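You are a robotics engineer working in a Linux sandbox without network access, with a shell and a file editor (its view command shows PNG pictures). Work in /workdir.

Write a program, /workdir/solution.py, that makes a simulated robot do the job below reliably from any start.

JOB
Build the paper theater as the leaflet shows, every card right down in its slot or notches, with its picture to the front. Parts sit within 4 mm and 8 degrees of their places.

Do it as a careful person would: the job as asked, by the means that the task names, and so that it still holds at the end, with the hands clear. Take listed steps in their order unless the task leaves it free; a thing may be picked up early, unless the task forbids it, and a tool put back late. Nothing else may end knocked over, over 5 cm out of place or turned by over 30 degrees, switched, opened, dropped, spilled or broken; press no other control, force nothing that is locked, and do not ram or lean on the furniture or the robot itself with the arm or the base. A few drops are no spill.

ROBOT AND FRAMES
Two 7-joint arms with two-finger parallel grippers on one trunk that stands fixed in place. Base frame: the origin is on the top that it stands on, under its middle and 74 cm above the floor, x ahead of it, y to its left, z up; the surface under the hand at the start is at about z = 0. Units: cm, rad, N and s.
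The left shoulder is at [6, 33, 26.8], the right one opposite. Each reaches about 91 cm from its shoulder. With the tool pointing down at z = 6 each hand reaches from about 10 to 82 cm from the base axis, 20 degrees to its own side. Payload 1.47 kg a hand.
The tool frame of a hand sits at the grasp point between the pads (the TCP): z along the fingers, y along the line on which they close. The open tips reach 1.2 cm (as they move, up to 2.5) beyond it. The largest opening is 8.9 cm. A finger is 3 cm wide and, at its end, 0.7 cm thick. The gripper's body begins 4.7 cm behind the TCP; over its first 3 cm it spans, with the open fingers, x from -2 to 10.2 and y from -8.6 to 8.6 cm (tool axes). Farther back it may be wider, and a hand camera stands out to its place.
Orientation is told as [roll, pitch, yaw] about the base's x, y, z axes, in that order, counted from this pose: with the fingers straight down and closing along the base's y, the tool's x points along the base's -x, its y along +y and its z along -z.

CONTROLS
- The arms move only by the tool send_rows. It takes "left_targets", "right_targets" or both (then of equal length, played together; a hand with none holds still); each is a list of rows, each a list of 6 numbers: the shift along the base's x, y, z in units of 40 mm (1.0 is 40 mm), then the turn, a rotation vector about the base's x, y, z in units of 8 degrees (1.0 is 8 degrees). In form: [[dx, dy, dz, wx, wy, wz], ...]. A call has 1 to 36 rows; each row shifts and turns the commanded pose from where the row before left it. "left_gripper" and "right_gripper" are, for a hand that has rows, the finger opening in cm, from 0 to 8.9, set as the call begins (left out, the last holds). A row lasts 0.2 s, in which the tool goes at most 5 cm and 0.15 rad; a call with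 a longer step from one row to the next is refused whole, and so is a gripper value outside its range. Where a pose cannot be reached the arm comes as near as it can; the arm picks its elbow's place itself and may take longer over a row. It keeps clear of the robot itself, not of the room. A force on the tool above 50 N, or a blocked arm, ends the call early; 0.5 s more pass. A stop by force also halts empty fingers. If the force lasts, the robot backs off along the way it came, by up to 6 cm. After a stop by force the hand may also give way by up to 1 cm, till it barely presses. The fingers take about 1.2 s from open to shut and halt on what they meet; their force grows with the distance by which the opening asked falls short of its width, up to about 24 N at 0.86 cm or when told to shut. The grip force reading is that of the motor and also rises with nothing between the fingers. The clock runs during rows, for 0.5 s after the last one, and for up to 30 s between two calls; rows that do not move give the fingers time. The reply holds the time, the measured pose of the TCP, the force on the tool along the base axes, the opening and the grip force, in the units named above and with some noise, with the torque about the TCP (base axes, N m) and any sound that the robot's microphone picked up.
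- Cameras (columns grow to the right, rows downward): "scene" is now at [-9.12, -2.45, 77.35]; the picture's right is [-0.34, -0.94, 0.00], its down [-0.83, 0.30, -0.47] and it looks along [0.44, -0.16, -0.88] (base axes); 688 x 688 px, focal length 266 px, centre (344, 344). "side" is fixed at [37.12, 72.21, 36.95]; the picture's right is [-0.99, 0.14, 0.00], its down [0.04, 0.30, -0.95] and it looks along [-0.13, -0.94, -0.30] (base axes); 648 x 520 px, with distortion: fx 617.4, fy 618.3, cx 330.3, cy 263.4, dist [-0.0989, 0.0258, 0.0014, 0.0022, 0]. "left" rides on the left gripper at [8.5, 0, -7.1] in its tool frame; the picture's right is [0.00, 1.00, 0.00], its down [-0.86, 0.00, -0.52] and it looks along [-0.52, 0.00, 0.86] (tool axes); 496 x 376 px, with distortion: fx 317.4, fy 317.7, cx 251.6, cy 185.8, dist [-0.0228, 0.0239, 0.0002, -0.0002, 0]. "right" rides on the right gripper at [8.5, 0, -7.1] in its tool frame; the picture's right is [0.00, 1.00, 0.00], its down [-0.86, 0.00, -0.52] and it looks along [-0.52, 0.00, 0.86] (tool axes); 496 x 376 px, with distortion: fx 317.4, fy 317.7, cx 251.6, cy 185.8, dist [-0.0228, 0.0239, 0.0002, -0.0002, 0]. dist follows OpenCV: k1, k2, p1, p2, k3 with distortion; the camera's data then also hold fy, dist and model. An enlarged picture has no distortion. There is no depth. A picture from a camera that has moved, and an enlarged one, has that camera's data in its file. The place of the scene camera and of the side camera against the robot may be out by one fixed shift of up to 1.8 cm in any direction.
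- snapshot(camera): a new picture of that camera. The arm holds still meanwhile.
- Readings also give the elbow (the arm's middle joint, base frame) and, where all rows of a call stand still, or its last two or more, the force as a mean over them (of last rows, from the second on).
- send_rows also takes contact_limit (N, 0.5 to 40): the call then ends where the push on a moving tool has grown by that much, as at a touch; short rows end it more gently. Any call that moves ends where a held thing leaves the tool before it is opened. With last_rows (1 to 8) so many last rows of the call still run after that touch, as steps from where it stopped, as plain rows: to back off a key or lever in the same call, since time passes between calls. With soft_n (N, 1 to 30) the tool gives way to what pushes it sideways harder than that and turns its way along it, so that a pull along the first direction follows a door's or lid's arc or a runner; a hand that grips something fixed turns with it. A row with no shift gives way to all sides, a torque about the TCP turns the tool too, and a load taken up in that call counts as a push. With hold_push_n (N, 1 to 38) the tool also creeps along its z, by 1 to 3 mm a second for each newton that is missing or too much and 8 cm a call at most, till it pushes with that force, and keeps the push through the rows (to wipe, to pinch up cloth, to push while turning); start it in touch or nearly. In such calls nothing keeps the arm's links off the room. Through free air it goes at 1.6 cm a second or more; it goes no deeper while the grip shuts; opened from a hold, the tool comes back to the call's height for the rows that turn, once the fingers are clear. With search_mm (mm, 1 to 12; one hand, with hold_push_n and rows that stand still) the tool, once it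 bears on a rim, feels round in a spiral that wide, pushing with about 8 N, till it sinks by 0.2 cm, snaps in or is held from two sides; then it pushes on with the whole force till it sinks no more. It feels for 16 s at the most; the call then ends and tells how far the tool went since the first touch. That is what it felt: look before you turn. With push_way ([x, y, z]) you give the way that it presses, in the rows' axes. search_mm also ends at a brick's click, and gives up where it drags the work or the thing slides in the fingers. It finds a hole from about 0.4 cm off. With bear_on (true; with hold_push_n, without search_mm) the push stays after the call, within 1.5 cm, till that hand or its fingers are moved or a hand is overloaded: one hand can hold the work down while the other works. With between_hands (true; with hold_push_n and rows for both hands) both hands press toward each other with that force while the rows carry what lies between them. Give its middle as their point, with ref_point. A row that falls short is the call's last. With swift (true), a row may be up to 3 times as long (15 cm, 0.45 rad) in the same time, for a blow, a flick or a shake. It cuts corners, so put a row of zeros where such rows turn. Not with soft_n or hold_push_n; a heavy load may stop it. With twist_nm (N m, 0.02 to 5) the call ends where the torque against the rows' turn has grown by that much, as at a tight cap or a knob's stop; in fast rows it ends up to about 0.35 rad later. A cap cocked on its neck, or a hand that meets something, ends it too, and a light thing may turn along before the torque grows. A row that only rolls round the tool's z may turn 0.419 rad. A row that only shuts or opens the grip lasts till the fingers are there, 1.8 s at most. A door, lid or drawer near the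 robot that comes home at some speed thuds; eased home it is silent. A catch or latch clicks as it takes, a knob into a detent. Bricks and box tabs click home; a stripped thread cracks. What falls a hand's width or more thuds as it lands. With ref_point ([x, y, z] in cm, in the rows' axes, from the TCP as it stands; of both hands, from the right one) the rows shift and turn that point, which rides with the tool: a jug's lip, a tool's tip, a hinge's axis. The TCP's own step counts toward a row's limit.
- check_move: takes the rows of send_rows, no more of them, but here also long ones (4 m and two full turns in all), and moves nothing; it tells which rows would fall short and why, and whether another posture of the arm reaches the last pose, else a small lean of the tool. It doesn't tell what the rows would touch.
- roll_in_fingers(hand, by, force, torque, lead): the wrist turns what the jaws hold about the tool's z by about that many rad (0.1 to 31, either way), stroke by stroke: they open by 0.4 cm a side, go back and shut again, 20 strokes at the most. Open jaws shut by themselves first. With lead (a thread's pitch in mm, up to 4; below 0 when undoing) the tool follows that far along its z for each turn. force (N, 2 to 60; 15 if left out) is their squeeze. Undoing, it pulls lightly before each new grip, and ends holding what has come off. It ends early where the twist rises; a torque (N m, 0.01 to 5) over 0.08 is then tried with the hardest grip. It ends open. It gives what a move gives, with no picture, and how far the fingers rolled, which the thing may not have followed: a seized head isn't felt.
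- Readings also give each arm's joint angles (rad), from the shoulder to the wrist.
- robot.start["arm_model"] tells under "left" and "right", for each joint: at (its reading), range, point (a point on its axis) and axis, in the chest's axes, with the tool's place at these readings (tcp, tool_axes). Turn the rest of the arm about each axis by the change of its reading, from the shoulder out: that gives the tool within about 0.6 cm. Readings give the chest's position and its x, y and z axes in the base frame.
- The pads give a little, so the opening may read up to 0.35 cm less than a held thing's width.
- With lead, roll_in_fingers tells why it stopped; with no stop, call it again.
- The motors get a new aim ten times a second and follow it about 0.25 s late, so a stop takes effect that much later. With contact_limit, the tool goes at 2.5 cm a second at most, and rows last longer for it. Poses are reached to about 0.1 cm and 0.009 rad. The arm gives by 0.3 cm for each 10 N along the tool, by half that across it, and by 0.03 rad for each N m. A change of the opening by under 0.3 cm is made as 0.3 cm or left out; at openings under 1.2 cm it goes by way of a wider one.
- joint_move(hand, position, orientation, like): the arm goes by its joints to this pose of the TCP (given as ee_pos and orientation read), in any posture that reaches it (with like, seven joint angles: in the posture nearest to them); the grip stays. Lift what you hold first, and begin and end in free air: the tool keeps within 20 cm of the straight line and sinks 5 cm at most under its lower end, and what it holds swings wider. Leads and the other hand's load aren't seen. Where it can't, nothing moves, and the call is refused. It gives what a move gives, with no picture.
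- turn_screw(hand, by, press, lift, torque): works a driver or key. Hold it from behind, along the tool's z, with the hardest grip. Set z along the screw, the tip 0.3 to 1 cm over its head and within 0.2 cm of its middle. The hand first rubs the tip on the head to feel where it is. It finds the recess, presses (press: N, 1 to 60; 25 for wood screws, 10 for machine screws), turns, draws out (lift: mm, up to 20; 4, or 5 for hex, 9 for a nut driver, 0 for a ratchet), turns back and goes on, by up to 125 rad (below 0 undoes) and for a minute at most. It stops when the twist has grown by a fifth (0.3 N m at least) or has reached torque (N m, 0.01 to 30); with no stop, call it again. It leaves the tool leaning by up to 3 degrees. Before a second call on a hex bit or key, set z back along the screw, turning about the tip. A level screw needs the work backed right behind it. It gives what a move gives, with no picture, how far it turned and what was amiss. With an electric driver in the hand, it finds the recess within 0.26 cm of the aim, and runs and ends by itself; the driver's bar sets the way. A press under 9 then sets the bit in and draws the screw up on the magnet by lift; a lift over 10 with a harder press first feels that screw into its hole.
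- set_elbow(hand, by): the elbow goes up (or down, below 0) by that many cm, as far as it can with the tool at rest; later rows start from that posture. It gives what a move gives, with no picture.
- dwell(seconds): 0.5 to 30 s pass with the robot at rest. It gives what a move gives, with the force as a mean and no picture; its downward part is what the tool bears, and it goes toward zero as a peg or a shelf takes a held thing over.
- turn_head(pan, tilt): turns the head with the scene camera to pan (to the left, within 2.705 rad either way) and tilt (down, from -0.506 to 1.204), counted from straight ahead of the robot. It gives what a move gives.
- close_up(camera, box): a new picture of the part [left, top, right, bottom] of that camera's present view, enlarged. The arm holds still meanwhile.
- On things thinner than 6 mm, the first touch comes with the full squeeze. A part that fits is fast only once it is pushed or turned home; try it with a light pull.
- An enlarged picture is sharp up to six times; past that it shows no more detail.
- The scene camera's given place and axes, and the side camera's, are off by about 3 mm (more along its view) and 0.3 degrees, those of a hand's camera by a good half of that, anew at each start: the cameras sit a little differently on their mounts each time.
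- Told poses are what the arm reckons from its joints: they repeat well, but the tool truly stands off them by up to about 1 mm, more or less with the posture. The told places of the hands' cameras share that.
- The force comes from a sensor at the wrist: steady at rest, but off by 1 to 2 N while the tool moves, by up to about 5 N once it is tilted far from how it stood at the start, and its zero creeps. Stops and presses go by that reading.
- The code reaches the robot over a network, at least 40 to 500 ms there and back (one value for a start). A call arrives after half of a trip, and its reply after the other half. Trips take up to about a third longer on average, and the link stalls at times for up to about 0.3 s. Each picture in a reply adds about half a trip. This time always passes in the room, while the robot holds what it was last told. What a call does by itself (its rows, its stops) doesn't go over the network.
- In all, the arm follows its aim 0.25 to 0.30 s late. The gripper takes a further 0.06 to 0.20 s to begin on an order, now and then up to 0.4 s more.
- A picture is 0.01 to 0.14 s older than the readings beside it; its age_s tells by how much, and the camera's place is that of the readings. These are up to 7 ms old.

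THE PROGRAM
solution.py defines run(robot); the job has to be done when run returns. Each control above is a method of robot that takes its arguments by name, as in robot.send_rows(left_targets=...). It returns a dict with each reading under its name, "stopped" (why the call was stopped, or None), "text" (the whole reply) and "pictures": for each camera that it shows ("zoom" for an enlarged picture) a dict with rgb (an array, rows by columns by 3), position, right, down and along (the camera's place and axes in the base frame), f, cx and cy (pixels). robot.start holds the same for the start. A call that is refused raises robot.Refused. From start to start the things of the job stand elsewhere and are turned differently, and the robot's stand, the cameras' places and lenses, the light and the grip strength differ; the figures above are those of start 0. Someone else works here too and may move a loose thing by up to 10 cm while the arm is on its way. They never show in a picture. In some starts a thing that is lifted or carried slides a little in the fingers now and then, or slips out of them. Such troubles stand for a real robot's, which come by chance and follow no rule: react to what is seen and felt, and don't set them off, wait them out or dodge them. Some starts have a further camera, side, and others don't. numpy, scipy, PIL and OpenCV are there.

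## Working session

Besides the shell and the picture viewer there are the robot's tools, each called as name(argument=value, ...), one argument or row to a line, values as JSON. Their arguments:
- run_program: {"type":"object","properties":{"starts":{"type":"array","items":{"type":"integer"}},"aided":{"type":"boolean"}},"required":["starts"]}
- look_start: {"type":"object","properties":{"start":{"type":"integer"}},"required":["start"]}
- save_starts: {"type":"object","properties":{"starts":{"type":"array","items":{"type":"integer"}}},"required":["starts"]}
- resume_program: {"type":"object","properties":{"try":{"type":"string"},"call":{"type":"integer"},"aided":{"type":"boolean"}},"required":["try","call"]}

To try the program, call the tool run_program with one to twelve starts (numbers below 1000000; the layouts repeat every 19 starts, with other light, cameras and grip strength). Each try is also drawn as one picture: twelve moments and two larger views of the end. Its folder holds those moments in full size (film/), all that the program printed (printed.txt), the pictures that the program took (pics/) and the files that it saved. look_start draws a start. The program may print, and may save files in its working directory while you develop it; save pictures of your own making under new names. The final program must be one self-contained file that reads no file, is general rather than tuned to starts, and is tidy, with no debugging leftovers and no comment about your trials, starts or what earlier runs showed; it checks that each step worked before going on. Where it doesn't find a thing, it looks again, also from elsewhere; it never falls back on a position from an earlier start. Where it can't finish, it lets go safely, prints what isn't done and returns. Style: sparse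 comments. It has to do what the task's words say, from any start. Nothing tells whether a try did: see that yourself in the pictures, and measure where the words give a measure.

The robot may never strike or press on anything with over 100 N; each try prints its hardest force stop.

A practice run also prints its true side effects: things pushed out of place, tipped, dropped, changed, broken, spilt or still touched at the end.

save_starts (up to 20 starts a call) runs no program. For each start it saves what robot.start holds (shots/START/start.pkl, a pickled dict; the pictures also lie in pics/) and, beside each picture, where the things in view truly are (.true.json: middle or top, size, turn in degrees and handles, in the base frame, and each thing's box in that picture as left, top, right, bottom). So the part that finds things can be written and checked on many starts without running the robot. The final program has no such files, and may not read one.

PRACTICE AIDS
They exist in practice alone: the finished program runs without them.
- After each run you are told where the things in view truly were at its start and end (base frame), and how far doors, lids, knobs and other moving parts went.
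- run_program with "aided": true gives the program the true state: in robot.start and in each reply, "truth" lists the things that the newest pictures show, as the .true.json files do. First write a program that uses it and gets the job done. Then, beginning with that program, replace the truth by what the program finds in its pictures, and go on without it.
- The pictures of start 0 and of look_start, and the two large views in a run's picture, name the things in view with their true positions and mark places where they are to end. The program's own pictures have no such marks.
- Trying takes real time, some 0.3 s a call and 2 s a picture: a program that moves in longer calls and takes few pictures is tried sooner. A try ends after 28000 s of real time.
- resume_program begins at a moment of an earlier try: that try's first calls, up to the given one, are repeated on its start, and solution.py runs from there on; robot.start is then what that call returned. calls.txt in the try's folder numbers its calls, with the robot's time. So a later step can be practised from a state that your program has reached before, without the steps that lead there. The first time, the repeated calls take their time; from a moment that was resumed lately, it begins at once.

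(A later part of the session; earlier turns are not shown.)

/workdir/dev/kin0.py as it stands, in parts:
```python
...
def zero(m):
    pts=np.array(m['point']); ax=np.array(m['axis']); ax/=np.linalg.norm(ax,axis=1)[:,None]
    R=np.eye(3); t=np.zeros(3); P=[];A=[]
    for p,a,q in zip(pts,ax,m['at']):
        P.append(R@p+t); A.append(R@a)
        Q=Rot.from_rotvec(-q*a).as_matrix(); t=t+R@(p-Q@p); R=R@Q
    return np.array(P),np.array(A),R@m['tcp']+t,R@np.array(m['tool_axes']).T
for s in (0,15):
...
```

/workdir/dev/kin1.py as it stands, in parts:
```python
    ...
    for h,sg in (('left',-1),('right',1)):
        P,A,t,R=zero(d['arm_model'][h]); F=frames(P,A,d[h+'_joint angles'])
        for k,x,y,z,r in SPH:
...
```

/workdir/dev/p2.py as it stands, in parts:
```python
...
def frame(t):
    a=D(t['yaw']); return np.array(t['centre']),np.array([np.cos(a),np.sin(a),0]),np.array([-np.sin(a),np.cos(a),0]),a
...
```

View /workdir/pics/m.png

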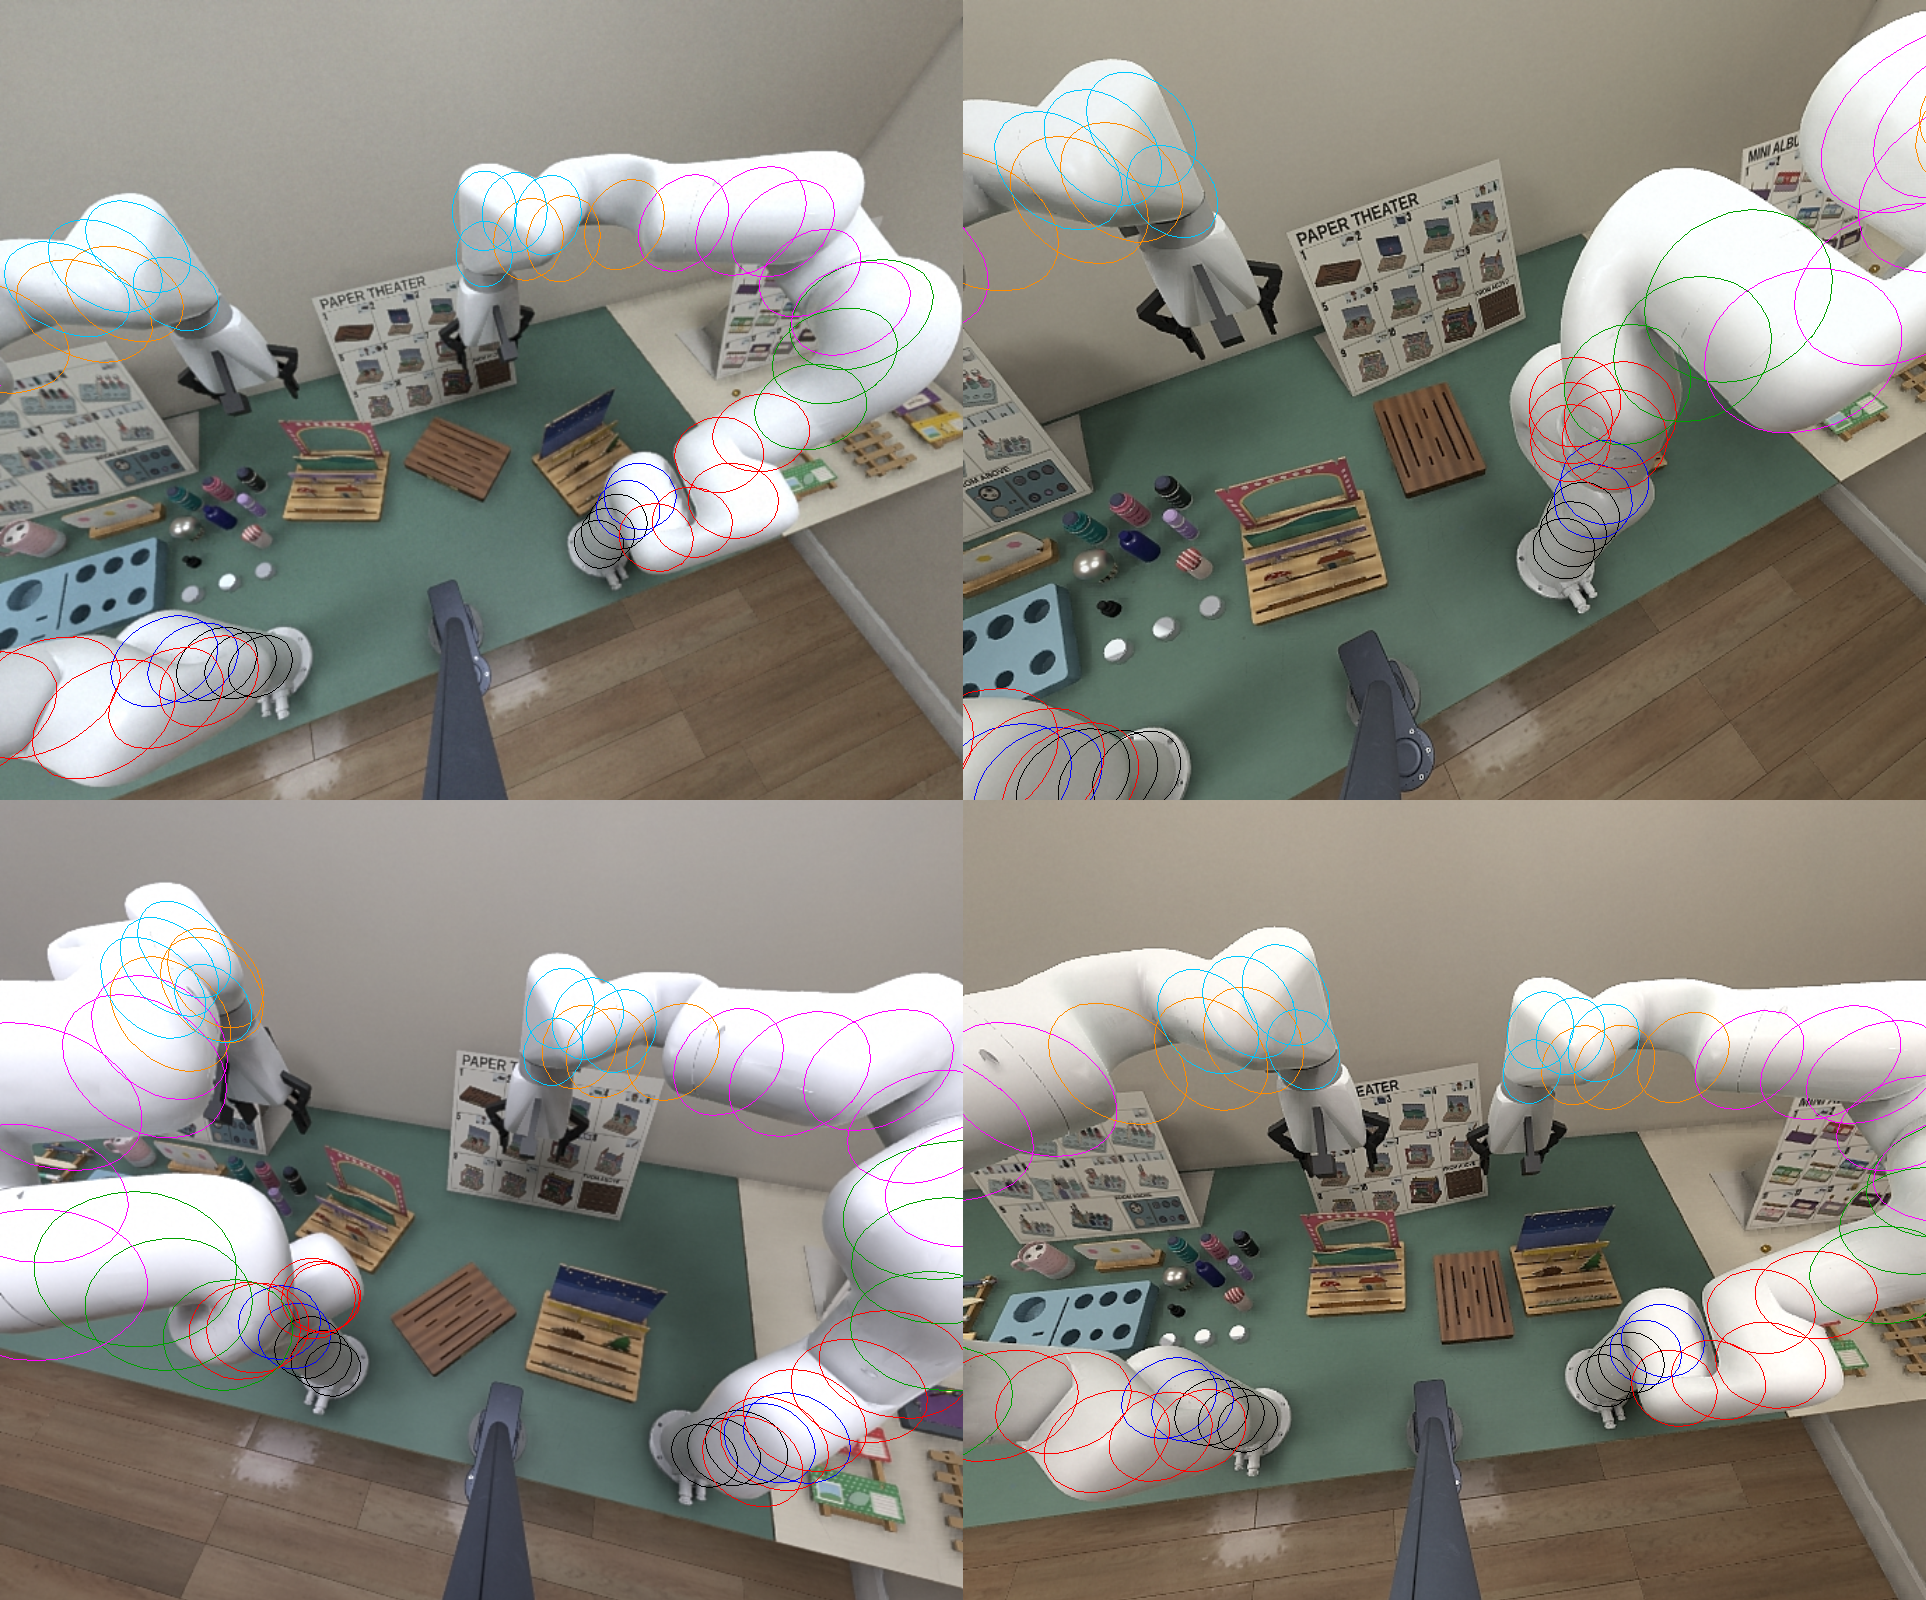

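```bash
cd /workdir; mkdir -p src; cat > src/a_kit.py <<'EOF'
"""Builds the paper theater card by card, in the leaflet's order.

Lengths are in cm, angles in rad, poses are 4 x 4 matrices in the robot's base frame.
A card's or board's own frame has x to the right (seen from the front), y to the back
and z up, with the origin under its middle.
"""
import math
from collections import namedtuple

import cv2
import numpy as np
from scipy.spatial.transform import Rotation

HANDS = ("left", "right")
deg = math.radians


class Trouble(Exception):
    """A step did not work out."""


# ---------------------------------------------------------------- geometry

def shift(x=0.0, y=0.0, z=0.0):
    pose = np.eye(4)
    pose[:3, 3] = x, y, z
    return pose


def turn(x=0.0, y=0.0, z=0.0):
    pose = np.eye(4)
    pose[:3, :3] = cv2.Rodrigues(np.array([x, y, z], float))[0]
    return pose


def planar(x, y, yaw):
    return shift(x, y) @ turn(z=yaw)


def yaw_of(pose):
    return math.atan2(pose[1, 0], pose[0, 0])


def wrap(angle):
    return (angle + np.pi) % (2 * np.pi) - np.pi


def apply(pose, points):
    return np.asarray(points, float) @ pose[:3, :3].T + pose[:3, 3]


def inverse(pose):
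    return np.linalg.inv(pose)


def rotvec(matrix):
    return Rotation.from_matrix(matrix[..., :3, :3]).as_rotvec()


def norm(vectors):
    return np.linalg.norm(vectors, axis=-1)


def upright(outline, y=0.0):
    outline = np.asarray(outline, float)
    return np.insert(outline, 1, y, axis=-1)


def corners(box):
    return np.array([[x, y, z] for x in box[0:2] for y in box[2:4] for z in box[4:6]])


# ---------------------------------------------------------------- the kit

HALF_THICK = 0.15
TAB = 1.5


def mirrored(half):
    return half + [(-u, z) for u, z in half[::-1] if u]


def tab(half_width):
    return [(half_width - 0.2, 0), (half_width, 0.2), (half_width, TAB)]


def notch(u, edge, depth, funnel):
    """A funnelled notch, counter-clockwise; depth is below 0 in a top edge."""
    way = np.sign(depth)
    side = [(0.18 + funnel, edge), (0.18, edge + way * funnel), (0.18, edge + depth)]
    return [(u - way * du, z) for du, z in side] + [(u + way * du, z) for du, z in side[::-1]]


def arc(u, z, a, b, start, end, count):
    return [(u + a * math.cos(t), z + b * math.sin(t))
            for t in np.radians(np.linspace(start, end, count))]


def tall_outline(half_tab):
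    return mirrored(tab(half_tab) + [(9.5, TAB), (9.5, 14)] + notch(8, 14, -1.2, 0.3))


def hill_outline():
    crest = [(u, 6.7 + 0.8 * math.sin(math.pi * (u + 1.4) / 7.6)) for u in np.linspace(8.8, -8.8, 17)]
    foot = tab(7) + [(8.8, TAB)]
    return foot + crest + [(-u, z) for u, z in foot[::-1]]


def fence_outline():
    half = tab(6) + [(8, TAB), (8, 2.1)]
    for u in np.arange(7.5, 0, -1.25):
        half += [(u + 0.31, 2.1), (u + 0.31, 3.3), (u, 3.7), (u - 0.31, 3.3), (u - 0.31, 2.1)]
    return mirrored(half + [(0.31, 2.1), (0.31, 3.3), (0, 3.7)])


def hanger_outline(bar, ornaments):
    below = []
    for u, shape in ornaments:
        below += [(u - 0.25, bar)] + [(u + du, z) for du, z in shape] + [(u + 0.25, bar)]
    return (notch(-8, bar, 0.5, 0.3) + below + notch(8, bar, 0.5, 0.3)
            + [(9.5, bar), (9.5, bar + 1.8), (-9.5, bar + 1.8), (-9.5, bar)])


ARCH_WINDOW = arc(0, 9.2, 7.4, 3.05, 180, 0, 15) + [(7.4, 2.35), (-7.4, 2.35)]
STAR = [(-0.25, 1.7), (-0.35, 1.5), (-1.14, 1.37), (-0.63, 0.77), (-0.7, 0), (0, 0.3),
        (0.7, 0), (0.63, 0.77), (1.14, 1.37), (0.35, 1.5), (0.25, 1.7)]
MOON = arc(0, 1.4, 1.4, 1.4, 100, 440, 18)
CLOUD = (arc(0, 1.2, 1.1, 1.1, 103, 160, 4) + arc(-1.1, 0.8, 0.8, 0.8, 90, 270, 7)
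         + arc(1.2, 0.7, 0.7, 0.7, -90, 90, 7) + arc(0, 1.2, 1.1, 1.1, 12, 77, 4))
PINE = mirrored(tab(1.2) + [(1.4, TAB), (1.4, 1.9), (0.5, 1.9), (0.5, 2.5), (2.7, 2.5), (1.4, 4.3),
                            (2.2, 4.3), (1.03, 6.1), (1.6, 6.1), (0, 9.3)])
COTTAGE = mirrored(tab(2) + [(2.5, TAB), (2.5, 4.5), (3.1, 4.5), (1.9, 6.9)])
COTTAGE[7:7] = [(1.5, 6.9), (1.5, 7.7), (0.85, 7.7), (0.85, 6.9)]
HEDGEHOG = (tab(1.7) + [(2.7, TAB), (3.25, 1.8), (2.95, 2.27), (3.38, 2.72), (2.95, 3.1), (3.25, 3.55),
                        (2.7, 3.77), (2.8, 4.3), (2.2, 4.4), (2.2, 4.95), (1.3, 5.2), (0.3, 5.4),
                        (-0.7, 5.1), (-1.7, 4.3), (-3.6, 3.25), (-3.6, 2.95), (-2.4, 2.1), (-2.4, TAB)]
            + [(-u, z) for u, z in tab(1.7)[::-1]])
TOADSTOOL = mirrored(tab(0.9) + [(1.1, TAB), (0.65, 4.1)] + arc(0, 4.1, 2.1, 2.2, 0, 82, 7))
RAIL = mirrored(notch(6, 0, 1.0, 0.4) + [(7.5, 0), (7.5, 3.4)] + notch(2.4, 3.4, -0.9, 0.28))

Grip = namedtuple("Grip", "u z lean")


class Card:
    """A part of the kit: its shape, its row in a holder and its seat in the theater."""

    def __init__(self, name, outline, packed, seat, grips, travel=TAB, tilt=0.0, window=None):
        self.name = name
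        self.loops = [np.array(loop, float) for loop in (outline, window) if loop]
        self.holder, u, v = packed
        self.packed = shift(u, v, 0.5)
        self.seats = [shift(*seat[:3]) @ turn(z=yaw) for yaw in seat[3:] or (0,)]
        self.grips = grips
        self.travel = travel
        self.tilt = tilt
        self.height = self.loops[0][:, 1].max()
        self.half_width = np.abs(self.loops[0][:, 0]).max()
        self.points = self._surface_points()
        self.seat = None

    def _surface_points(self):
        mask = np.zeros((150, 200), np.uint8)
        cv2.fillPoly(mask, [np.round(loop * 10 + (100, 0)).astype(np.int32) for loop in self.loops], 1)
        rows, columns = np.nonzero(mask[::6, ::6])
        inside = np.stack([columns * 0.6 - 10, rows * 0.6], 1)
        return upright(np.vstack([inside, outline_samples(self.loops, 0.6)[0], self.loops[0]]))


def outline_samples(loops, step, margin=0.0):
    """Evenly spread points on counter-clockwise loops, and the outward normals there."""
    points, normals = [], []
    for loop in loops:
        loop = np.asarray(loop, float)
        for a, b in zip(loop, np.roll(loop, -1, 0)):
            length = norm(b - a)
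            if length > 2 * margin + 0.05:
                along = (b - a) / length
                count = max(1, round((length - 2 * margin) / step))
                for s in margin + (np.arange(count) + 0.5) * (length - 2 * margin) / count:
                    points.append(a + s * along)
                    normals.append((along[1], -along[0]))
    return np.array(points), np.array(normals)


def top_grips(z, places=(0,), lowest=0.0):
    """Finger tips at height z of the card, upright or leaning in the card's plane."""
    return [Grip(u - 0.8 * math.sin(lean), max(z, lowest + 1.55 * abs(math.sin(lean))), lean)
            for u in places for lean in np.radians([0, 15, -15, 28, -28, 40, -40])]


def end_grips(height_left, height_right):
    """Leaning grips at a card's ends, which keep the knuckles beside a taller neighbour."""
    return [Grip(side * u, z, side * deg(lean))
            for u, lean in ((8.3, 36), (7.8, 45), (8.6, 30))
            for side, z in ((-1, height_left), (1, height_right))]


def make_kit():
    """The cards in the leaflet's order."""
    across = (np.pi / 2, -np.pi / 2)
    rail_grips = top_grips(1.7, (0, 4.4, -4.4), 1.6)
    return [
        Card("night sky", tall_outline(8), ("sky", 0, 7.2), (0, 6, 0.7), top_grips(11.3)),
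        Card("hill", hill_outline(), ("arch", 0, 3.6), (0, 3.6, 0.7), end_grips(4.1, 3.7)),
        Card("pine tree", PINE, ("sky", 5.2, 0), (-4.6, 1.2, 0.7), top_grips(6.8), tilt=deg(4)),
        Card("cottage", COTTAGE, ("arch", 4, -3.6), (3.4, 1.2, 0.7), top_grips(5.0), tilt=deg(4.5)),
        Card("hedgehog", HEDGEHOG, ("sky", -4.2, 0), (-1.2, -1.2, 0.7), top_grips(3.2, (0.5,))),
        Card("toadstool", TOADSTOOL, ("arch", -5, -3.6), (5.6, -1.2, 0.7), top_grips(4.1)),
        Card("fence", fence_outline(), ("sky", 0, -7.2), (0, -3.6, 0.7), top_grips(1.85, (0, 3.75, -3.75), 1.8)),
        Card("stage arch", tall_outline(7.5), ("arch", 0, 7.2), (0, -6, 0.7), top_grips(11.6), window=ARCH_WINDOW),
        Card("left rail", RAIL, ("arch", 0, -7.2), (-8, 0, 12.5, *across), rail_grips, travel=2.2),
        Card("right rail", RAIL, ("sky", 0, -3.6), (8, 0, 12.5, *across), rail_grips, travel=2.2),
        Card("moon hanger", hanger_outline(5.2, ((-2.6, STAR), (3, MOON))), ("sky", 0, 3.6), (0, 2.4, 9.3),
             top_grips(4.7), travel=1.4),
        Card("cloud hanger", hanger_outline(3.9, ((-4.8, CLOUD), (4.8, CLOUD))), ("arch", 0, 0), (0, -2.4, 10.6),
             top_grips(3.4), travel=1.4),
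    ]


class Board:
    """The theater's base or a card holder: a slotted block; a slot is (u, v, half length)."""

    def __init__(self, name, half_depth, top, slots):
        self.name = name
        self.half_size = (10.5, half_depth)
        self.top = top
        self.slots = slots
        self.pose = None


def make_boards():
    base = [(0, 6, 8.17), (0, 3.6, 7.17), (-4.6, 1.2, 1.37), (3.4, 1.2, 2.17),
            (-1.2, -1.2, 1.87), (5.6, -1.2, 1.07), (0, -3.6, 6.17), (0, -6, 7.67)]
    rows = [(0, v, 9.97) for v in (-7.2, -3.6, 0, 3.6, 7.2)]
    return {"base": Board("theater base", 7.6, 2.2, base),
            "sky": Board("holder with the night sky", 8.8, 1.8, rows),
            "arch": Board("holder with the stage arch", 8.8, 1.8, rows)}
EOF
cat > src/b_arm.py <<'EOF'


# ---------------------------------------------------------------- the arms

TOOL_DOWN = np.diag([-1.0, 1, -1, 1])
TIP = 2.45

# Spheres (link, x, y, z, radius) round the right arm stretched upward, from its shoulder.
LINK_SPHERES = np.array([
    (0, 0, 0, -23, 5.5), (0, 0, 0, -17, 4.8), (0, 0, 0, -11, 4.8), (1, 0, 0, -5, 4.8), (1, 0, 0, 0, 5.3),
    (2, 0, 7, 0, 4.8), (2, 0, 7, 5.5, 4.6), (2, 0, 6.5, 11, 4.6), (2, 0, 0, 12, 4.8), (2, 0, 0, 17, 4.6),
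    (3, 0, 0, 22, 4.8), (3, 2, 2, 26, 5), (3, 5.2, 2, 29.3, 5.2),
    (4, 5.2, -6.5, 29.3, 4.8), (4, -2.5, -6, 36.5, 4.8), (4, -2.5, 0, 37, 4.8), (4, -2.5, 0, 42.5, 4.6),
    (4, -2.5, 0, 48, 4.4), (5, -2.5, -1, 53, 4.2), (5, -2.5, -4, 58.5, 3.8), (5, -2.5, -3.5, 63.5, 4.2),
    (6, -2.5, 2, 63.5, 4.2), (6, -6.5, 1, 63.5, 4.2), (6, -10.1, 0, 62, 4.2), (6, -10.1, 0, 68, 4.2)])
HAND_SPHERES = np.array([
    (0, 0, -16, 4.3), (0, 2, -12, 3.6), (0, -2, -12, 3.6), (0, 2.6, -7, 3.1), (0, -2.6, -7, 3.1),
    (0, 4.5, -4.2, 1.6), (0, -4.5, -4.2, 1.6), (0, 0, -2.5, 2.7), (0, 0, 0.8, 2),
    (9.3, 0, -8.2, 2.2), (6, 0, -10.8, 1.5), (-4.4, 0, -10, 2.5)])
MAST_SPHERES = np.array([(0, 0, 3.5, 5.5), (0, 0, 10.5, 3.5), (4, 0, 10.5, 2.4), (6, 1.2, 10.5, 1.5),
                         (6, -1.2, 10.5, 1.5), (-12, 0, 78, 9)]
                        + [(3.2 - 0.29 * z, 0, z, 2.8) for z in range(15, 72, 4)])


def hand_boxes(opening):
    """Boxes (x, x, y, y, z, z) round the gripper, in the tool frame."""
    gap = opening / 2
    sided = [(1.55, 0, 0.72, -1.6, TIP), (0.8, 0.7, 1.4, -1.9, 1.55), (1.4, 0.3, 1.7, -2.2, -1.6),
             (0.9, 1.2, 2.3, -2.8, -2.1), (1.4, 0.3, 2.0, -4.7, -2.2), (0.9, 1.8, 3.0, -4.2, -2.8),
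             (0.65, 2.8, 5.25, -6, -3.45)]
    boxes = [(-x, x, *sorted((side * (gap + inner), side * (gap + outer))), back, front)
             for x, inner, outer, back, front in sided for side in (-1, 1)]
    return np.array(boxes + [(-2.7, 2.7, -5.1, 5.1, -10, -4.7), (-3.7, 3.7, -4.9, 4.9, -19, -10),
                             (-5.8, -3, -2, 2, -11.9, -8.2), (7.6, 11, -1.3, 1.3, -9.9, -6.5),
                             (3, 9, -0.6, 0.6, -12.8, -9)])


def box_distance(boxes, points):
    """The least distance from any of the points to any of the boxes; below 0 inside."""
    out = np.maximum(boxes[:, 0::2] - points[:, None], points[:, None] - boxes[:, 1::2])
    return (norm(np.maximum(out, 0)) + np.minimum(out.max(-1), 0)).min(initial=99.0)


def sphere_gap(a, b):
    """For each posture, the least gap between two sets of spheres (x, y, z, radius)."""
    distance = norm(a[..., :, None, :3] - b[..., None, :, :3])
    return (distance - a[..., :, None, 3] - b[..., None, :, 3]).min((-1, -2))


class Kinematics:
    """One arm's joints, for many postures at a time."""

    def __init__(self, name, start):
        model = start["arm_model"][name]
        chest = shift(*start["chest position"])
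        chest[:3, :3] = np.array(start["chest axes"]).T
        self.side = 1 if name == "left" else -1
        self.low, self.high = np.array(model["range"]).T
        points, axes, undo = [], [], chest
        for point, axis, angle in zip(np.array(model["point"]), np.array(model["axis"]), model["at"]):
            axis = axis / norm(axis)
            points.append(apply(undo, point))
            axes.append(undo[:3, :3] @ axis)
            undo = undo @ shift(*point) @ turn(*(-angle * axis)) @ shift(*-point)
        self.points, self.axes = np.array(points), np.array(axes)
        self.skews = np.cross(np.eye(3), self.axes[:, None])
        tool = shift(*model["tcp"]) @ turn(*rotvec(np.array(model["tool_axes"]).T))
        self.tool = undo @ tool
        self.links = np.r_[LINK_SPHERES[:, 0].astype(int), [7] * len(HAND_SPHERES)]
        self.centres = np.vstack([self.points[0] + LINK_SPHERES[:, 1:4] * (1, -self.side, 1),
                                  apply(self.tool, HAND_SPHERES[:, :3])])
        self.radii = np.r_[LINK_SPHERES[:, 4], HAND_SPHERES[:, 3]]

    def frames(self, q):
        sin, cos = np.sin(q)[..., None, None], np.cos(q)[..., None, None]
        steps = np.tile(np.eye(4), (len(q), 7, 1, 1))
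        steps[..., :3, :3] += sin * self.skews + (1 - cos) * (self.skews @ self.skews)
        steps[..., :3, 3] = self.points - (steps[..., :3, :3] @ self.points[..., None])[..., 0]
        frames = [np.tile(np.eye(4), (len(q), 1, 1))]
        for joint in range(7):
            frames.append(frames[-1] @ steps[:, joint])
        return np.stack(frames, 1)

    def tool_poses(self, q):
        return self.frames(q)[:, 7] @ self.tool

    def spheres(self, q):
        frames = self.frames(q)[:, self.links]
        centres = (frames[..., :3, :3] @ self.centres[..., None])[..., 0] + frames[..., :3, 3]
        return np.concatenate([centres, np.broadcast_to(self.radii[:, None], (*centres.shape[:2], 1))], -1)

    def solve(self, q, pose, rounds, free=False):
        """Least-motion postures for a tool pose, which of them reach it, and how nimble they are."""
        for _ in range(rounds + 1):
            frames = self.frames(q)
            tool = frames[:, 7] @ self.tool
            error = np.hstack([(pose[:3, 3] - tool[:, :3, 3]) / 30,
                               rotvec(pose[:3, :3] @ tool[:, :3, :3].transpose(0, 2, 1))])
            axes = (frames[:, :7, :3, :3] @ self.axes[..., None])[..., 0]
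            points = (frames[:, :7, :3, :3] @ self.points[..., None])[..., 0] + frames[:, :7, :3, 3]
            jacobian = np.concatenate([np.cross(axes, tool[:, None, :3, 3] - points) / 30, axes], -1)
            square = jacobian.transpose(0, 2, 1) @ jacobian
            step = (jacobian @ np.linalg.solve(square + 1e-3 * np.eye(6), error[..., None]))[..., 0]
            q = q + step * np.minimum(1, 0.6 / (np.abs(step).max(1, keepdims=True) + 1e-9))
            if free:
                q[:, 0::2] = wrap(q[:, 0::2])
            q = np.clip(q, self.low + 0.02, self.high - 0.02)
        return q, norm(error) < 0.003, np.sqrt(np.abs(np.linalg.eigvalsh(square)[:, 0]))

    def seeds(self, pose):
        reach = pose[:3, 3] - 25 * pose[:3, 2] - self.points[0]
        bearing = -self.side * math.atan2(reach[1], reach[0])
        return np.array([(wrap(bearing + swing), lean, -swing, 2.2, twist, 1.2, roll)
                         for swing in np.linspace(-1.6, 1.6, 9) for lean, twist in ((-0.6, -0.3 * swing), (0.3, 0))
                         for roll in (-1.5, 1.5)])

    def joint_room(self, q):
        return np.minimum(q - self.low, self.high - q).min(-1)


def short_of(value, wanted):
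    return np.maximum(wanted - value, 0)


Station = namedtuple("Station", "cost low high posture")
Plan = namedtuple("Plan", "cost hand hold seat pick place")
CRUISE = 19.5


class Planner:
    """Chooses hands, grips and postures that keep clear of the robot and of what stands about."""

    def __init__(self, start, boards, cards):
        self.arms = {name: Kinematics(name, start) for name in HANDS}
        self.boards, self.cards = boards, cards
        self.parked = {name: np.array([-1.25, -0.55, 0, 1.95, 0, 1.74, 0.0]) for name in HANDS}

    def standing(self, skip=None):
        """The cards that stand in a holder or in the theater, with their poses."""
        for card in self.cards:
            board = self.boards["base" if card.seat is not None else card.holder]
            if card is not skip and card.packed is not None and board.pose is not None:
                yield card, board.pose @ (card.packed if card.seat is None else card.seat)

    def leaflet_gap(self, spheres):
        """The leaflet leans back from somewhere behind the base, in front of the wall."""
        base = self.boards["base"]
        foot = 43.0
        if base.pose is not None:
            foot = max(foot, base.pose[0, 3] + np.abs(base.pose[0, :2]) @ base.half_size + 1)
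        x, z, radius = spheres[..., 0], spheres[..., 2], spheres[..., 3]
        slope = np.maximum(0.81 * (foot - x) + 0.59 * z, z - 27)
        return (np.minimum(slope, 70 - x) - radius).min(-1)

    def gaps(self, hand, q, carried=None):
        """The gaps of the arm and its load to the robot itself, and to the room."""
        arm = self.arms[hand]
        other = HANDS[1 - HANDS.index(hand)]
        fixed = np.vstack([MAST_SPHERES, self.arms[other].spheres(self.parked[other][None])[0]])
        spheres, links = arm.spheres(q), arm.links
        if carried is not None:
            tools = arm.tool_poses(q)
            load = carried @ tools[:, :3, :3].transpose(0, 2, 1) + tools[:, None, :3, 3]
            spheres = np.concatenate([spheres, np.pad(load, ((0, 0), (0, 0), (0, 1)))], 1)
            links = np.r_[links, [7] * len(carried)]
        body = np.minimum.reduce([sphere_gap(spheres[:, links >= 5], spheres[:, links <= 2]),
                                  sphere_gap(spheres[:, links == 7], spheres[:, (links == 3) | (links == 4)]),
                                  sphere_gap(spheres[:, links >= 2], fixed)])
        wrist = spheres[:, (links >= 3) & (links <= 6)]
        room = np.minimum(self.leaflet_gap(spheres[:, :len(arm.links)]),
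                          (wrist[..., 2] - wrist[..., 3]).min(1) - 15)
        return body, room, (spheres[..., 2] - spheres[..., 3])[:, links == 7].min(1)

    def station(self, hand, low, rise=0.0):
        """The best posture from which the tool goes straight down to a pose."""
        arm = self.arms[hand]
        q, reached, _ = arm.solve(arm.seeds(low), low, 18, free=True)
        q = q[reached]
        cost = np.zeros(len(q))
        for height in np.linspace(0, rise, 1 + math.ceil(rise / 5)) if len(q) else ():
            q, reached, nimble = arm.solve(q, shift(z=height) @ low, 3)
            body, room, _ = self.gaps(hand, q)
            cost = np.maximum(cost, 99 * ~reached + 0.4 * short_of(body, 4) ** 2 + 0.6 * short_of(room, 2) ** 2
                              + 150 * short_of(arm.joint_room(q), 0.25) ** 2 + 200 * short_of(nimble, 0.2) ** 2
                              + 0.15 * (q[:, 2] ** 2 + q[:, 4] ** 2))
        if not len(q):
            return Station(99, low, low, None)
        best = cost.argmin()
        return Station(cost[best], low, shift(z=rise) @ low, q[best])

    def card_gap(self, tool, opening, skip):
        """The gap of the gripper to the standing cards on its way down to a pose."""
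        points = np.vstack([apply(pose, card.points) for card, pose in self.standing(skip)] + [np.zeros((0, 3))])
        points = points[norm(points[:, :2] - tool[:2, 3]) < 20]
        boxes = hand_boxes(opening)
        return min(box_distance(boxes, apply(inverse(shift(z=up) @ tool), points))
                   for up in (0, 1, 2.5, 5, 8)) - HALF_THICK

    def release_pose(self, card, seat):
        """Beside the night sky a card is let go tilted forward, its tab part way in."""
        if not card.tilt:
            return seat
        return seat @ shift(z=TAB) @ turn(x=card.tilt) @ shift(z=-0.6)

    def pick_station(self, card, hand, hold):
        tool = self.boards[card.holder].pose @ card.packed @ inverse(hold)
        station = self.station(hand, tool, CRUISE - 0.5)
        return station._replace(cost=station.cost + 20 * short_of(self.card_gap(tool, 1.3, card), 0.6) ** 2)

    def place_station(self, card, hand, hold, seat):
        pose = self.boards["base"].pose @ self.release_pose(card, seat)
        tool = pose @ inverse(hold)
        station = self.station(hand, tool, max(CRUISE - pose[2, 3], 8))
        return station._replace(cost=station.cost + 20 * short_of(self.card_gap(tool, 0.8, card), 0.3) ** 2)

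    def plan(self, card, barred=()):
        """The best way to move a card; hold is the card's pose in the tool frame."""
        places = [self.boards[name].pose[:3, 3] for name in (card.holder, "base")]
        options = []
        for hand in HANDS:
            far = sum(short_of(55, norm(place - self.arms[hand].points[0])) for place in places)
            for grip in card.grips:
                for flip in (0, np.pi):
                    tool = shift(grip.u, 0, grip.z) @ turn(y=grip.lean) @ turn(z=flip) @ TOOL_DOWN @ shift(z=-TIP)
                    camera_low = tool[2, 0] < -0.1
                    cost = (0.03 * far + 0.25 * abs(abs(grip.u) - abs(card.grips[0].u)) + 0.5 * camera_low
                            + 2.5 * abs(abs(grip.lean) - abs(card.grips[0].lean)))
                    options.append((cost, hand, inverse(tool)))
        best = None
        for cost, hand, hold in sorted(options, key=lambda option: option[0]):
            if best and cost + 0.3 >= best.cost:
                break
            if any(hand == plan.hand and np.allclose(hold, plan.hold) for plan in barred):
                continue
            pick = self.pick_station(card, hand, hold)
            if best and cost + pick.cost >= best.cost:
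                continue
            for seat in card.seats:
                place = self.place_station(card, hand, hold, seat)
                if not best or cost + pick.cost + place.cost < best.cost:
                    best = Plan(cost + pick.cost + place.cost, hand, hold, seat, pick, place)
        if not best or best.cost > 40:
            raise Trouble("no hand reaches both the card and its place")
        return best
EOF
cat > dev/layouts.py <<'EOF'
import sys,json,glob,pickle,numpy as np
def things(s):
    th={}
    for f in glob.glob(f'/workdir/shots/{s}/pics/*.true.json'):
        for t in json.load(open(f))['things']: th[(t['name'],tuple(t['centre']))]=t
    return list(th.values())
def poses(T):
    g=lambda n:[t for t in T if t['name']==n][0]
    b=g('theater base'); out={'base':(b['centre'][0],b['centre'][1],np.radians(b['yaw']))}
    c=g('cloud hanger'); out['arch']=(c['centre'][0],c['centre'][1],np.radians(c['yaw']))
    c=g('moon hanger'); a=np.radians(c['yaw']); out['sky']=(c['centre'][0]+3.6*np.sin(a),c['centre'][1]-3.6*np.cos(a),a)
    return out
def src(upto='z'):
    import types
    m=types.ModuleType('sol'); code=''.join(open(f).read() for f in sorted(glob.glob('/workdir/src/*.py')) if f.split('/')[-1][0]<=upto)
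    open('/tmp/sol_dev.py','w').write(code)
    exec(compile(code,'/tmp/sol_dev.py','exec'),m.__dict__); return m
def start(s): return pickle.load(open(f'/workdir/shots/{s}/start.pkl','rb'))
EOF
cat > dev/t_plan.py <<'EOF'
import sys,time; sys.path.insert(0,'/workdir/dev')
from layouts import *
S=src('b'); np.set_printoptions(precision=2,suppress=True,linewidth=200)
for s in map(int,sys.argv[1:]):
    B=S.make_boards(); C=S.make_kit(); P=S.Planner(start(s),B,C)
    for k,v in poses(things(s)).items(): B[k].pose=S.planar(*v)
    t=time.time(); line=[]
    for c in C:
        try: p=P.plan(c)
        except S.Trouble as e: line.append(c.name+' FAIL'); c.seat=c.seats[0]; continue
        tool=np.linalg.inv(p.hold); lean=np.degrees(np.arctan2(-tool[0,2],-tool[2,2]))
        if p.cost>3.2 or c.name=='hill':
            line.append('\n     %s %s cost %.1f pick %.1f place %.1f lean %.0f u %.1f camx %.0f gaps %.2f %.2f'%(c.name,p.hand,p.cost,p.pick.cost,p.place.cost,lean,tool[0,3],tool[0,0],P.card_gap(p.pick.low,1.3,c),P.card_gap(p.place.low,.8,c)))
        else: line.append('%s%s%.0f'%(c.name[:2],p.hand[0].upper(),lean))
        c.seat=p.seat
    print(s,'%.0fs'%(time.time()-t),' '.join(sorted(line,key=lambda l:l[0]=='\n')),flush=True)
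print(P.arms['left'].tool_poses(P.parked['left'][None])[0])
EOF
export OMP_NUM_THREADS=1 OPENBLAS_NUM_THREADS=1; (python3 dev/t_plan.py 0 1 2 3 4 5 6 7 8 > /tmp/a.txt 2>&1 & python3 dev/t_plan.py 9 10 11 12 13 14 15 16 17 18 > /tmp/b.txt 2>&1; wait); cat /tmp/a.txt /tmp/b.txt
```

```text
0 10s niR0 toL0 stL0 leL0 riR28 moR15 clL0 
     hill left cost 0.7 pick 0.1 place 0.5 lean -36 u -9.7 camx 1 gaps 0.67 0.15 
     pine tree right cost 4.5 pick 0.6 place 3.9 lean 0 u -0.0 camx -1 gaps 1.55 -0.14 
     cottage left cost 4.1 pick 0.0 place 3.9 lean -0 u 0.0 camx 1 gaps 1.41 -0.14 
     hedgehog right cost 4.5 pick 2.3 place 1.0 lean 15 u 0.9 camx 1 gaps 0.62 0.15 
     fence right cost 5.7 pick 1.1 place 3.0 lean 15 u 4.2 camx -1 gaps 1.40 -0.06
1 12s niR0 heR0 toL28 feR-28 stL0 leL28 riL0 moR0 clR0 
     hill left cost 1.9 pick 0.1 place 1.8 lean -36 u -9.7 camx 1 gaps 0.67 0.15 
     pine tree left cost 4.3 pick 0.1 place 3.9 lean 0 u -0.0 camx -1 gaps 1.55 -0.14 
     cottage right cost 4.4 pick 0.0 place 3.9 lean -0 u 0.0 camx 1 gaps 1.41 -0.14
2 6s niR0 heR0 toL-0 feR-0 stL0 leR0 riR0 moR0 clL0 
     hill left cost 0.5 pick 0.0 place 0.4 lean 36 u 9.7 camx -1 gaps 0.68 0.16 
     pine tree right cost 3.9 pick 0.0 place 3.9 lean 0 u -0.0 camx -1 gaps 1.55 -0.14 
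     cottage left cost 3.9 pick 0.0 place 3.9 lean -0 u 0.0 camx 1 gaps 1.41 -0.14
3 7s niR0 heR0 toL-28 feL0 stL0 leL-40 riR0 moR0 clL-28 
     hill left cost 0.5 pick 0.0 place 0.4 lean -36 u -9.7 camx 1 gaps 0.67 0.15 
     pine tree right cost 3.9 pick 0.1 place 3.9 lean 0 u -0.0 camx -1 gaps 1.55 -0.14 
     cottage left cost 10.1 pick 1.1 place 7.0 lean -40 u -1.1 camx 1 gaps 1.40 -0.29
4 17s heL-0 toL-15 stL0 riR-40 moR-0 clR0 
     night sky right cost 4.8 pick 0.0 place 4.8 lean -0 u 0.0 camx 1 gaps 4.69 98.85 
     hill left cost 13.5 pick 0.0 place 13.5 lean 36 u 9.7 camx -1 gaps 0.68 0.16 
     pine tree right cost 4.9 pick 0.9 place 3.9 lean -0 u 0.0 camx 1 gaps 1.55 -0.14 
     cottage left cost 7.6 pick 1.4 place 5.5 lean 15 u 0.4 camx -1 gaps 1.40 -0.19 
     fence right cost 4.5 pick 0.2 place 1.7 lean -40 u -4.8 camx 1 gaps 1.40 0.45 
     left rail left cost 3.4 pick 1.0 place 0.1 lean 40 u 1.1 camx 1 gaps 1.49 3.54
5 9s niR0 heR0 toL0 feR-28 stL0 leR0 riL-15 moR0 clL0 
     hill right cost 1.1 pick 0.1 place 0.5 lean 36 u 9.7 camx -1 gaps 0.68 0.16 
     pine tree right cost 5.0 pick 1.1 place 3.9 lean -0 u 0.0 camx 1 gaps 1.55 -0.14 
     cottage left cost 4.3 pick 0.4 place 3.9 lean 0 u -0.0 camx -1 gaps 1.41 -0.14
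6 13s niR0 heR-0 toL0 stL0 leL0 riL-15 moR0 clL0 
     hill left cost 1.6 pick 0.1 place 1.4 lean -36 u -9.7 camx 1 gaps 0.67 0.15 
     pine tree right cost 4.2 pick 0.3 place 3.9 lean -0 u 0.0 camx 1 gaps 1.55 -0.14 
     cottage left cost 4.0 pick 0.0 place 3.9 lean -0 u 0.0 camx 1 gaps 1.41 -0.14 
     fence right cost 8.0 pick 1.4 place 4.0 lean 28 u 4.5 camx 1 gaps 1.40 -0.15
7 11s niR0 heL-0 toL0 feR-40 stL0 leL-0 riR-40 moR0 clL0 
     hill left cost 0.5 pick 0.1 place 0.4 lean -36 u -9.7 camx 1 gaps 0.67 0.15 
     pine tree right cost 4.9 pick 1.0 place 3.9 lean 0 u -0.0 camx -1 gaps 1.55 -0.14 
     cottage left cost 3.9 pick 0.0 place 3.9 lean 0 u -0.0 camx -1 gaps 1.41 -0.14
8 9s niR0 heR0 toL40 feR0 stL0 leL40 riR0 moR0 clR0 
     hill left cost 4.8 pick 0.1 place 4.7 lean -36 u -9.7 camx 1 gaps 0.67 0.15 
     pine tree right cost 3.9 pick 0.0 place 3.9 lean -0 u 0.0 camx 1 gaps 1.55 -0.14 
     cottage left cost 6.4 pick 0.4 place 4.8 lean 15 u 0.4 camx 1 gaps 1.40 -0.19
[[ 0.31  0.95  0.   15.18]
 [ 0.95 -0.31  0.   60.75]
 [ 0.    0.   -1.   43.31]
 [ 0.    0.    0.    1.  ]]
9 8s niR0 heR0 toR15 feL0 stL0 leL-40 riL0 moR0 clL0 
     hill right cost 1.1 pick 0.1 place 0.5 lean 36 u 9.7 camx -1 gaps 0.68 0.16 
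     pine tree right cost 4.6 pick 0.7 place 3.9 lean 0 u -0.0 camx -1 gaps 1.55 -0.14 
     cottage right cost 5.3 pick 0.8 place 3.9 lean 0 u -0.0 camx -1 gaps 1.41 -0.14
10 7s niR0 heR0 toL15 feR-0 stL0 leR0 riR0 moR0 clL-0 
     hill left cost 0.9 pick 0.1 place 0.8 lean -36 u -9.7 camx 1 gaps 0.67 0.15 
     pine tree right cost 3.9 pick 0.0 place 3.9 lean -0 u 0.0 camx 1 gaps 1.55 -0.14 
     cottage left cost 4.3 pick 0.4 place 3.9 lean -0 u 0.0 camx 1 gaps 1.41 -0.14
11 5s niR0 heR0 toL0 feR0 stL0 leL0 riR0 moR0 clL0 
     hill left cost 0.8 pick 0.1 place 0.6 lean -36 u -9.7 camx 1 gaps 0.67 0.15 
     pine tree right cost 3.9 pick 0.0 place 3.9 lean -0 u 0.0 camx 1 gaps 1.55 -0.14 
     cottage left cost 3.9 pick 0.0 place 3.9 lean 0 u -0.0 camx -1 gaps 1.41 -0.14
12 11s niR0 heR0 toR15 feR-28 stL0 leL28 riR-15 moR0 clL-0 
     hill left cost 0.9 pick 0.0 place 0.9 lean 36 u 9.7 camx -1 gaps 0.68 0.16 
     pine tree right cost 4.0 pick 0.2 place 3.9 lean 0 u -0.0 camx -1 gaps 1.55 -0.14 
     cottage right cost 4.4 pick 0.0 place 3.9 lean 0 u -0.0 camx -1 gaps 1.41 -0.14
13 7s niR-0 heR-0 toL0 feR-15 stL0 leL0 riL0 moR-0 clL0 
     hill left cost 0.9 pick 0.1 place 0.7 lean 36 u 9.7 camx -1 gaps 0.68 0.16 
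     pine tree left cost 6.4 pick 0.8 place 5.5 lean 0 u -0.0 camx -1 gaps 1.55 -0.14 
     cottage left cost 3.9 pick 0.0 place 3.9 lean -0 u 0.0 camx 1 gaps 1.41 -0.14
14 6s niR0 heR0 toL-0 feL0 stL0 leR0 riR0 moR0 clL0 
     hill left cost 1.1 pick 0.0 place 1.1 lean 36 u 9.7 camx -1 gaps 0.68 0.16 
     pine tree right cost 4.0 pick 0.1 place 3.9 lean -0 u 0.0 camx 1 gaps 1.55 -0.14 
     cottage left cost 4.0 pick 0.1 place 3.9 lean -0 u 0.0 camx 1 gaps 1.41 -0.14
15 7s niR0 heR15 toR0 feR15 stR0 leR0 riR15 moR0 clR0 
     hill right cost 3.2 pick 0.0 place 3.2 lean -36 u -9.7 camx 1 gaps 0.67 0.15 
     pine tree right cost 3.9 pick 0.0 place 3.9 lean -0 u 0.0 camx 1 gaps 1.55 -0.14 
     cottage right cost 3.9 pick 0.0 place 3.9 lean 0 u -0.0 camx -1 gaps 1.41 -0.14
16 8s niR0 heR0 toL40 feR0 stL0 leL40 riR0 moR0 clR0 
     hill left cost 0.6 pick 0.1 place 0.5 lean -36 u -9.7 camx 1 gaps 0.67 0.15 
     pine tree right cost 3.9 pick 0.0 place 3.9 lean 0 u -0.0 camx -1 gaps 1.55 -0.14 
     cottage right cost 4.3 pick 0.1 place 3.9 lean 0 u -0.0 camx -1 gaps 1.41 -0.14
17 6s niR0 heR0 toL0 feR-0 stL0 leL-15 riR0 moR0 clL0 
     hill left cost 0.9 pick 0.1 place 0.8 lean -36 u -9.7 camx 1 gaps 0.67 0.15 
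     pine tree right cost 3.9 pick 0.0 place 3.9 lean -0 u 0.0 camx 1 gaps 1.55 -0.14 
     cottage left cost 4.7 pick 0.7 place 3.9 lean -0 u 0.0 camx 1 gaps 1.41 -0.14
18 11s niR0 heR-0 toL15 stL0 leR-0 riR28 moR0 clL0 
     hill left cost 8.2 pick 3.5 place 4.4 lean 30 u 9.8 camx -1 gaps 0.19 0.08 
     pine tree right cost 4.3 pick 0.4 place 3.9 lean 0 u -0.0 camx -1 gaps 1.55 -0.14 
     cottage left cost 4.0 pick 0.0 place 3.9 lean -0 u 0.0 camx 1 gaps 1.41 -0.14 
     fence right cost 5.3 pick 1.8 place 0.4 lean -40 u -4.8 camx -1 gaps 1.40 0.45
[[ 0.31  0.95  0.   15.18]
 [ 0.95 -0.31  0.   60.77]
 [ 0.    0.   -1.   43.32]
 [ 0.    0.    0.    1.  ]]
```

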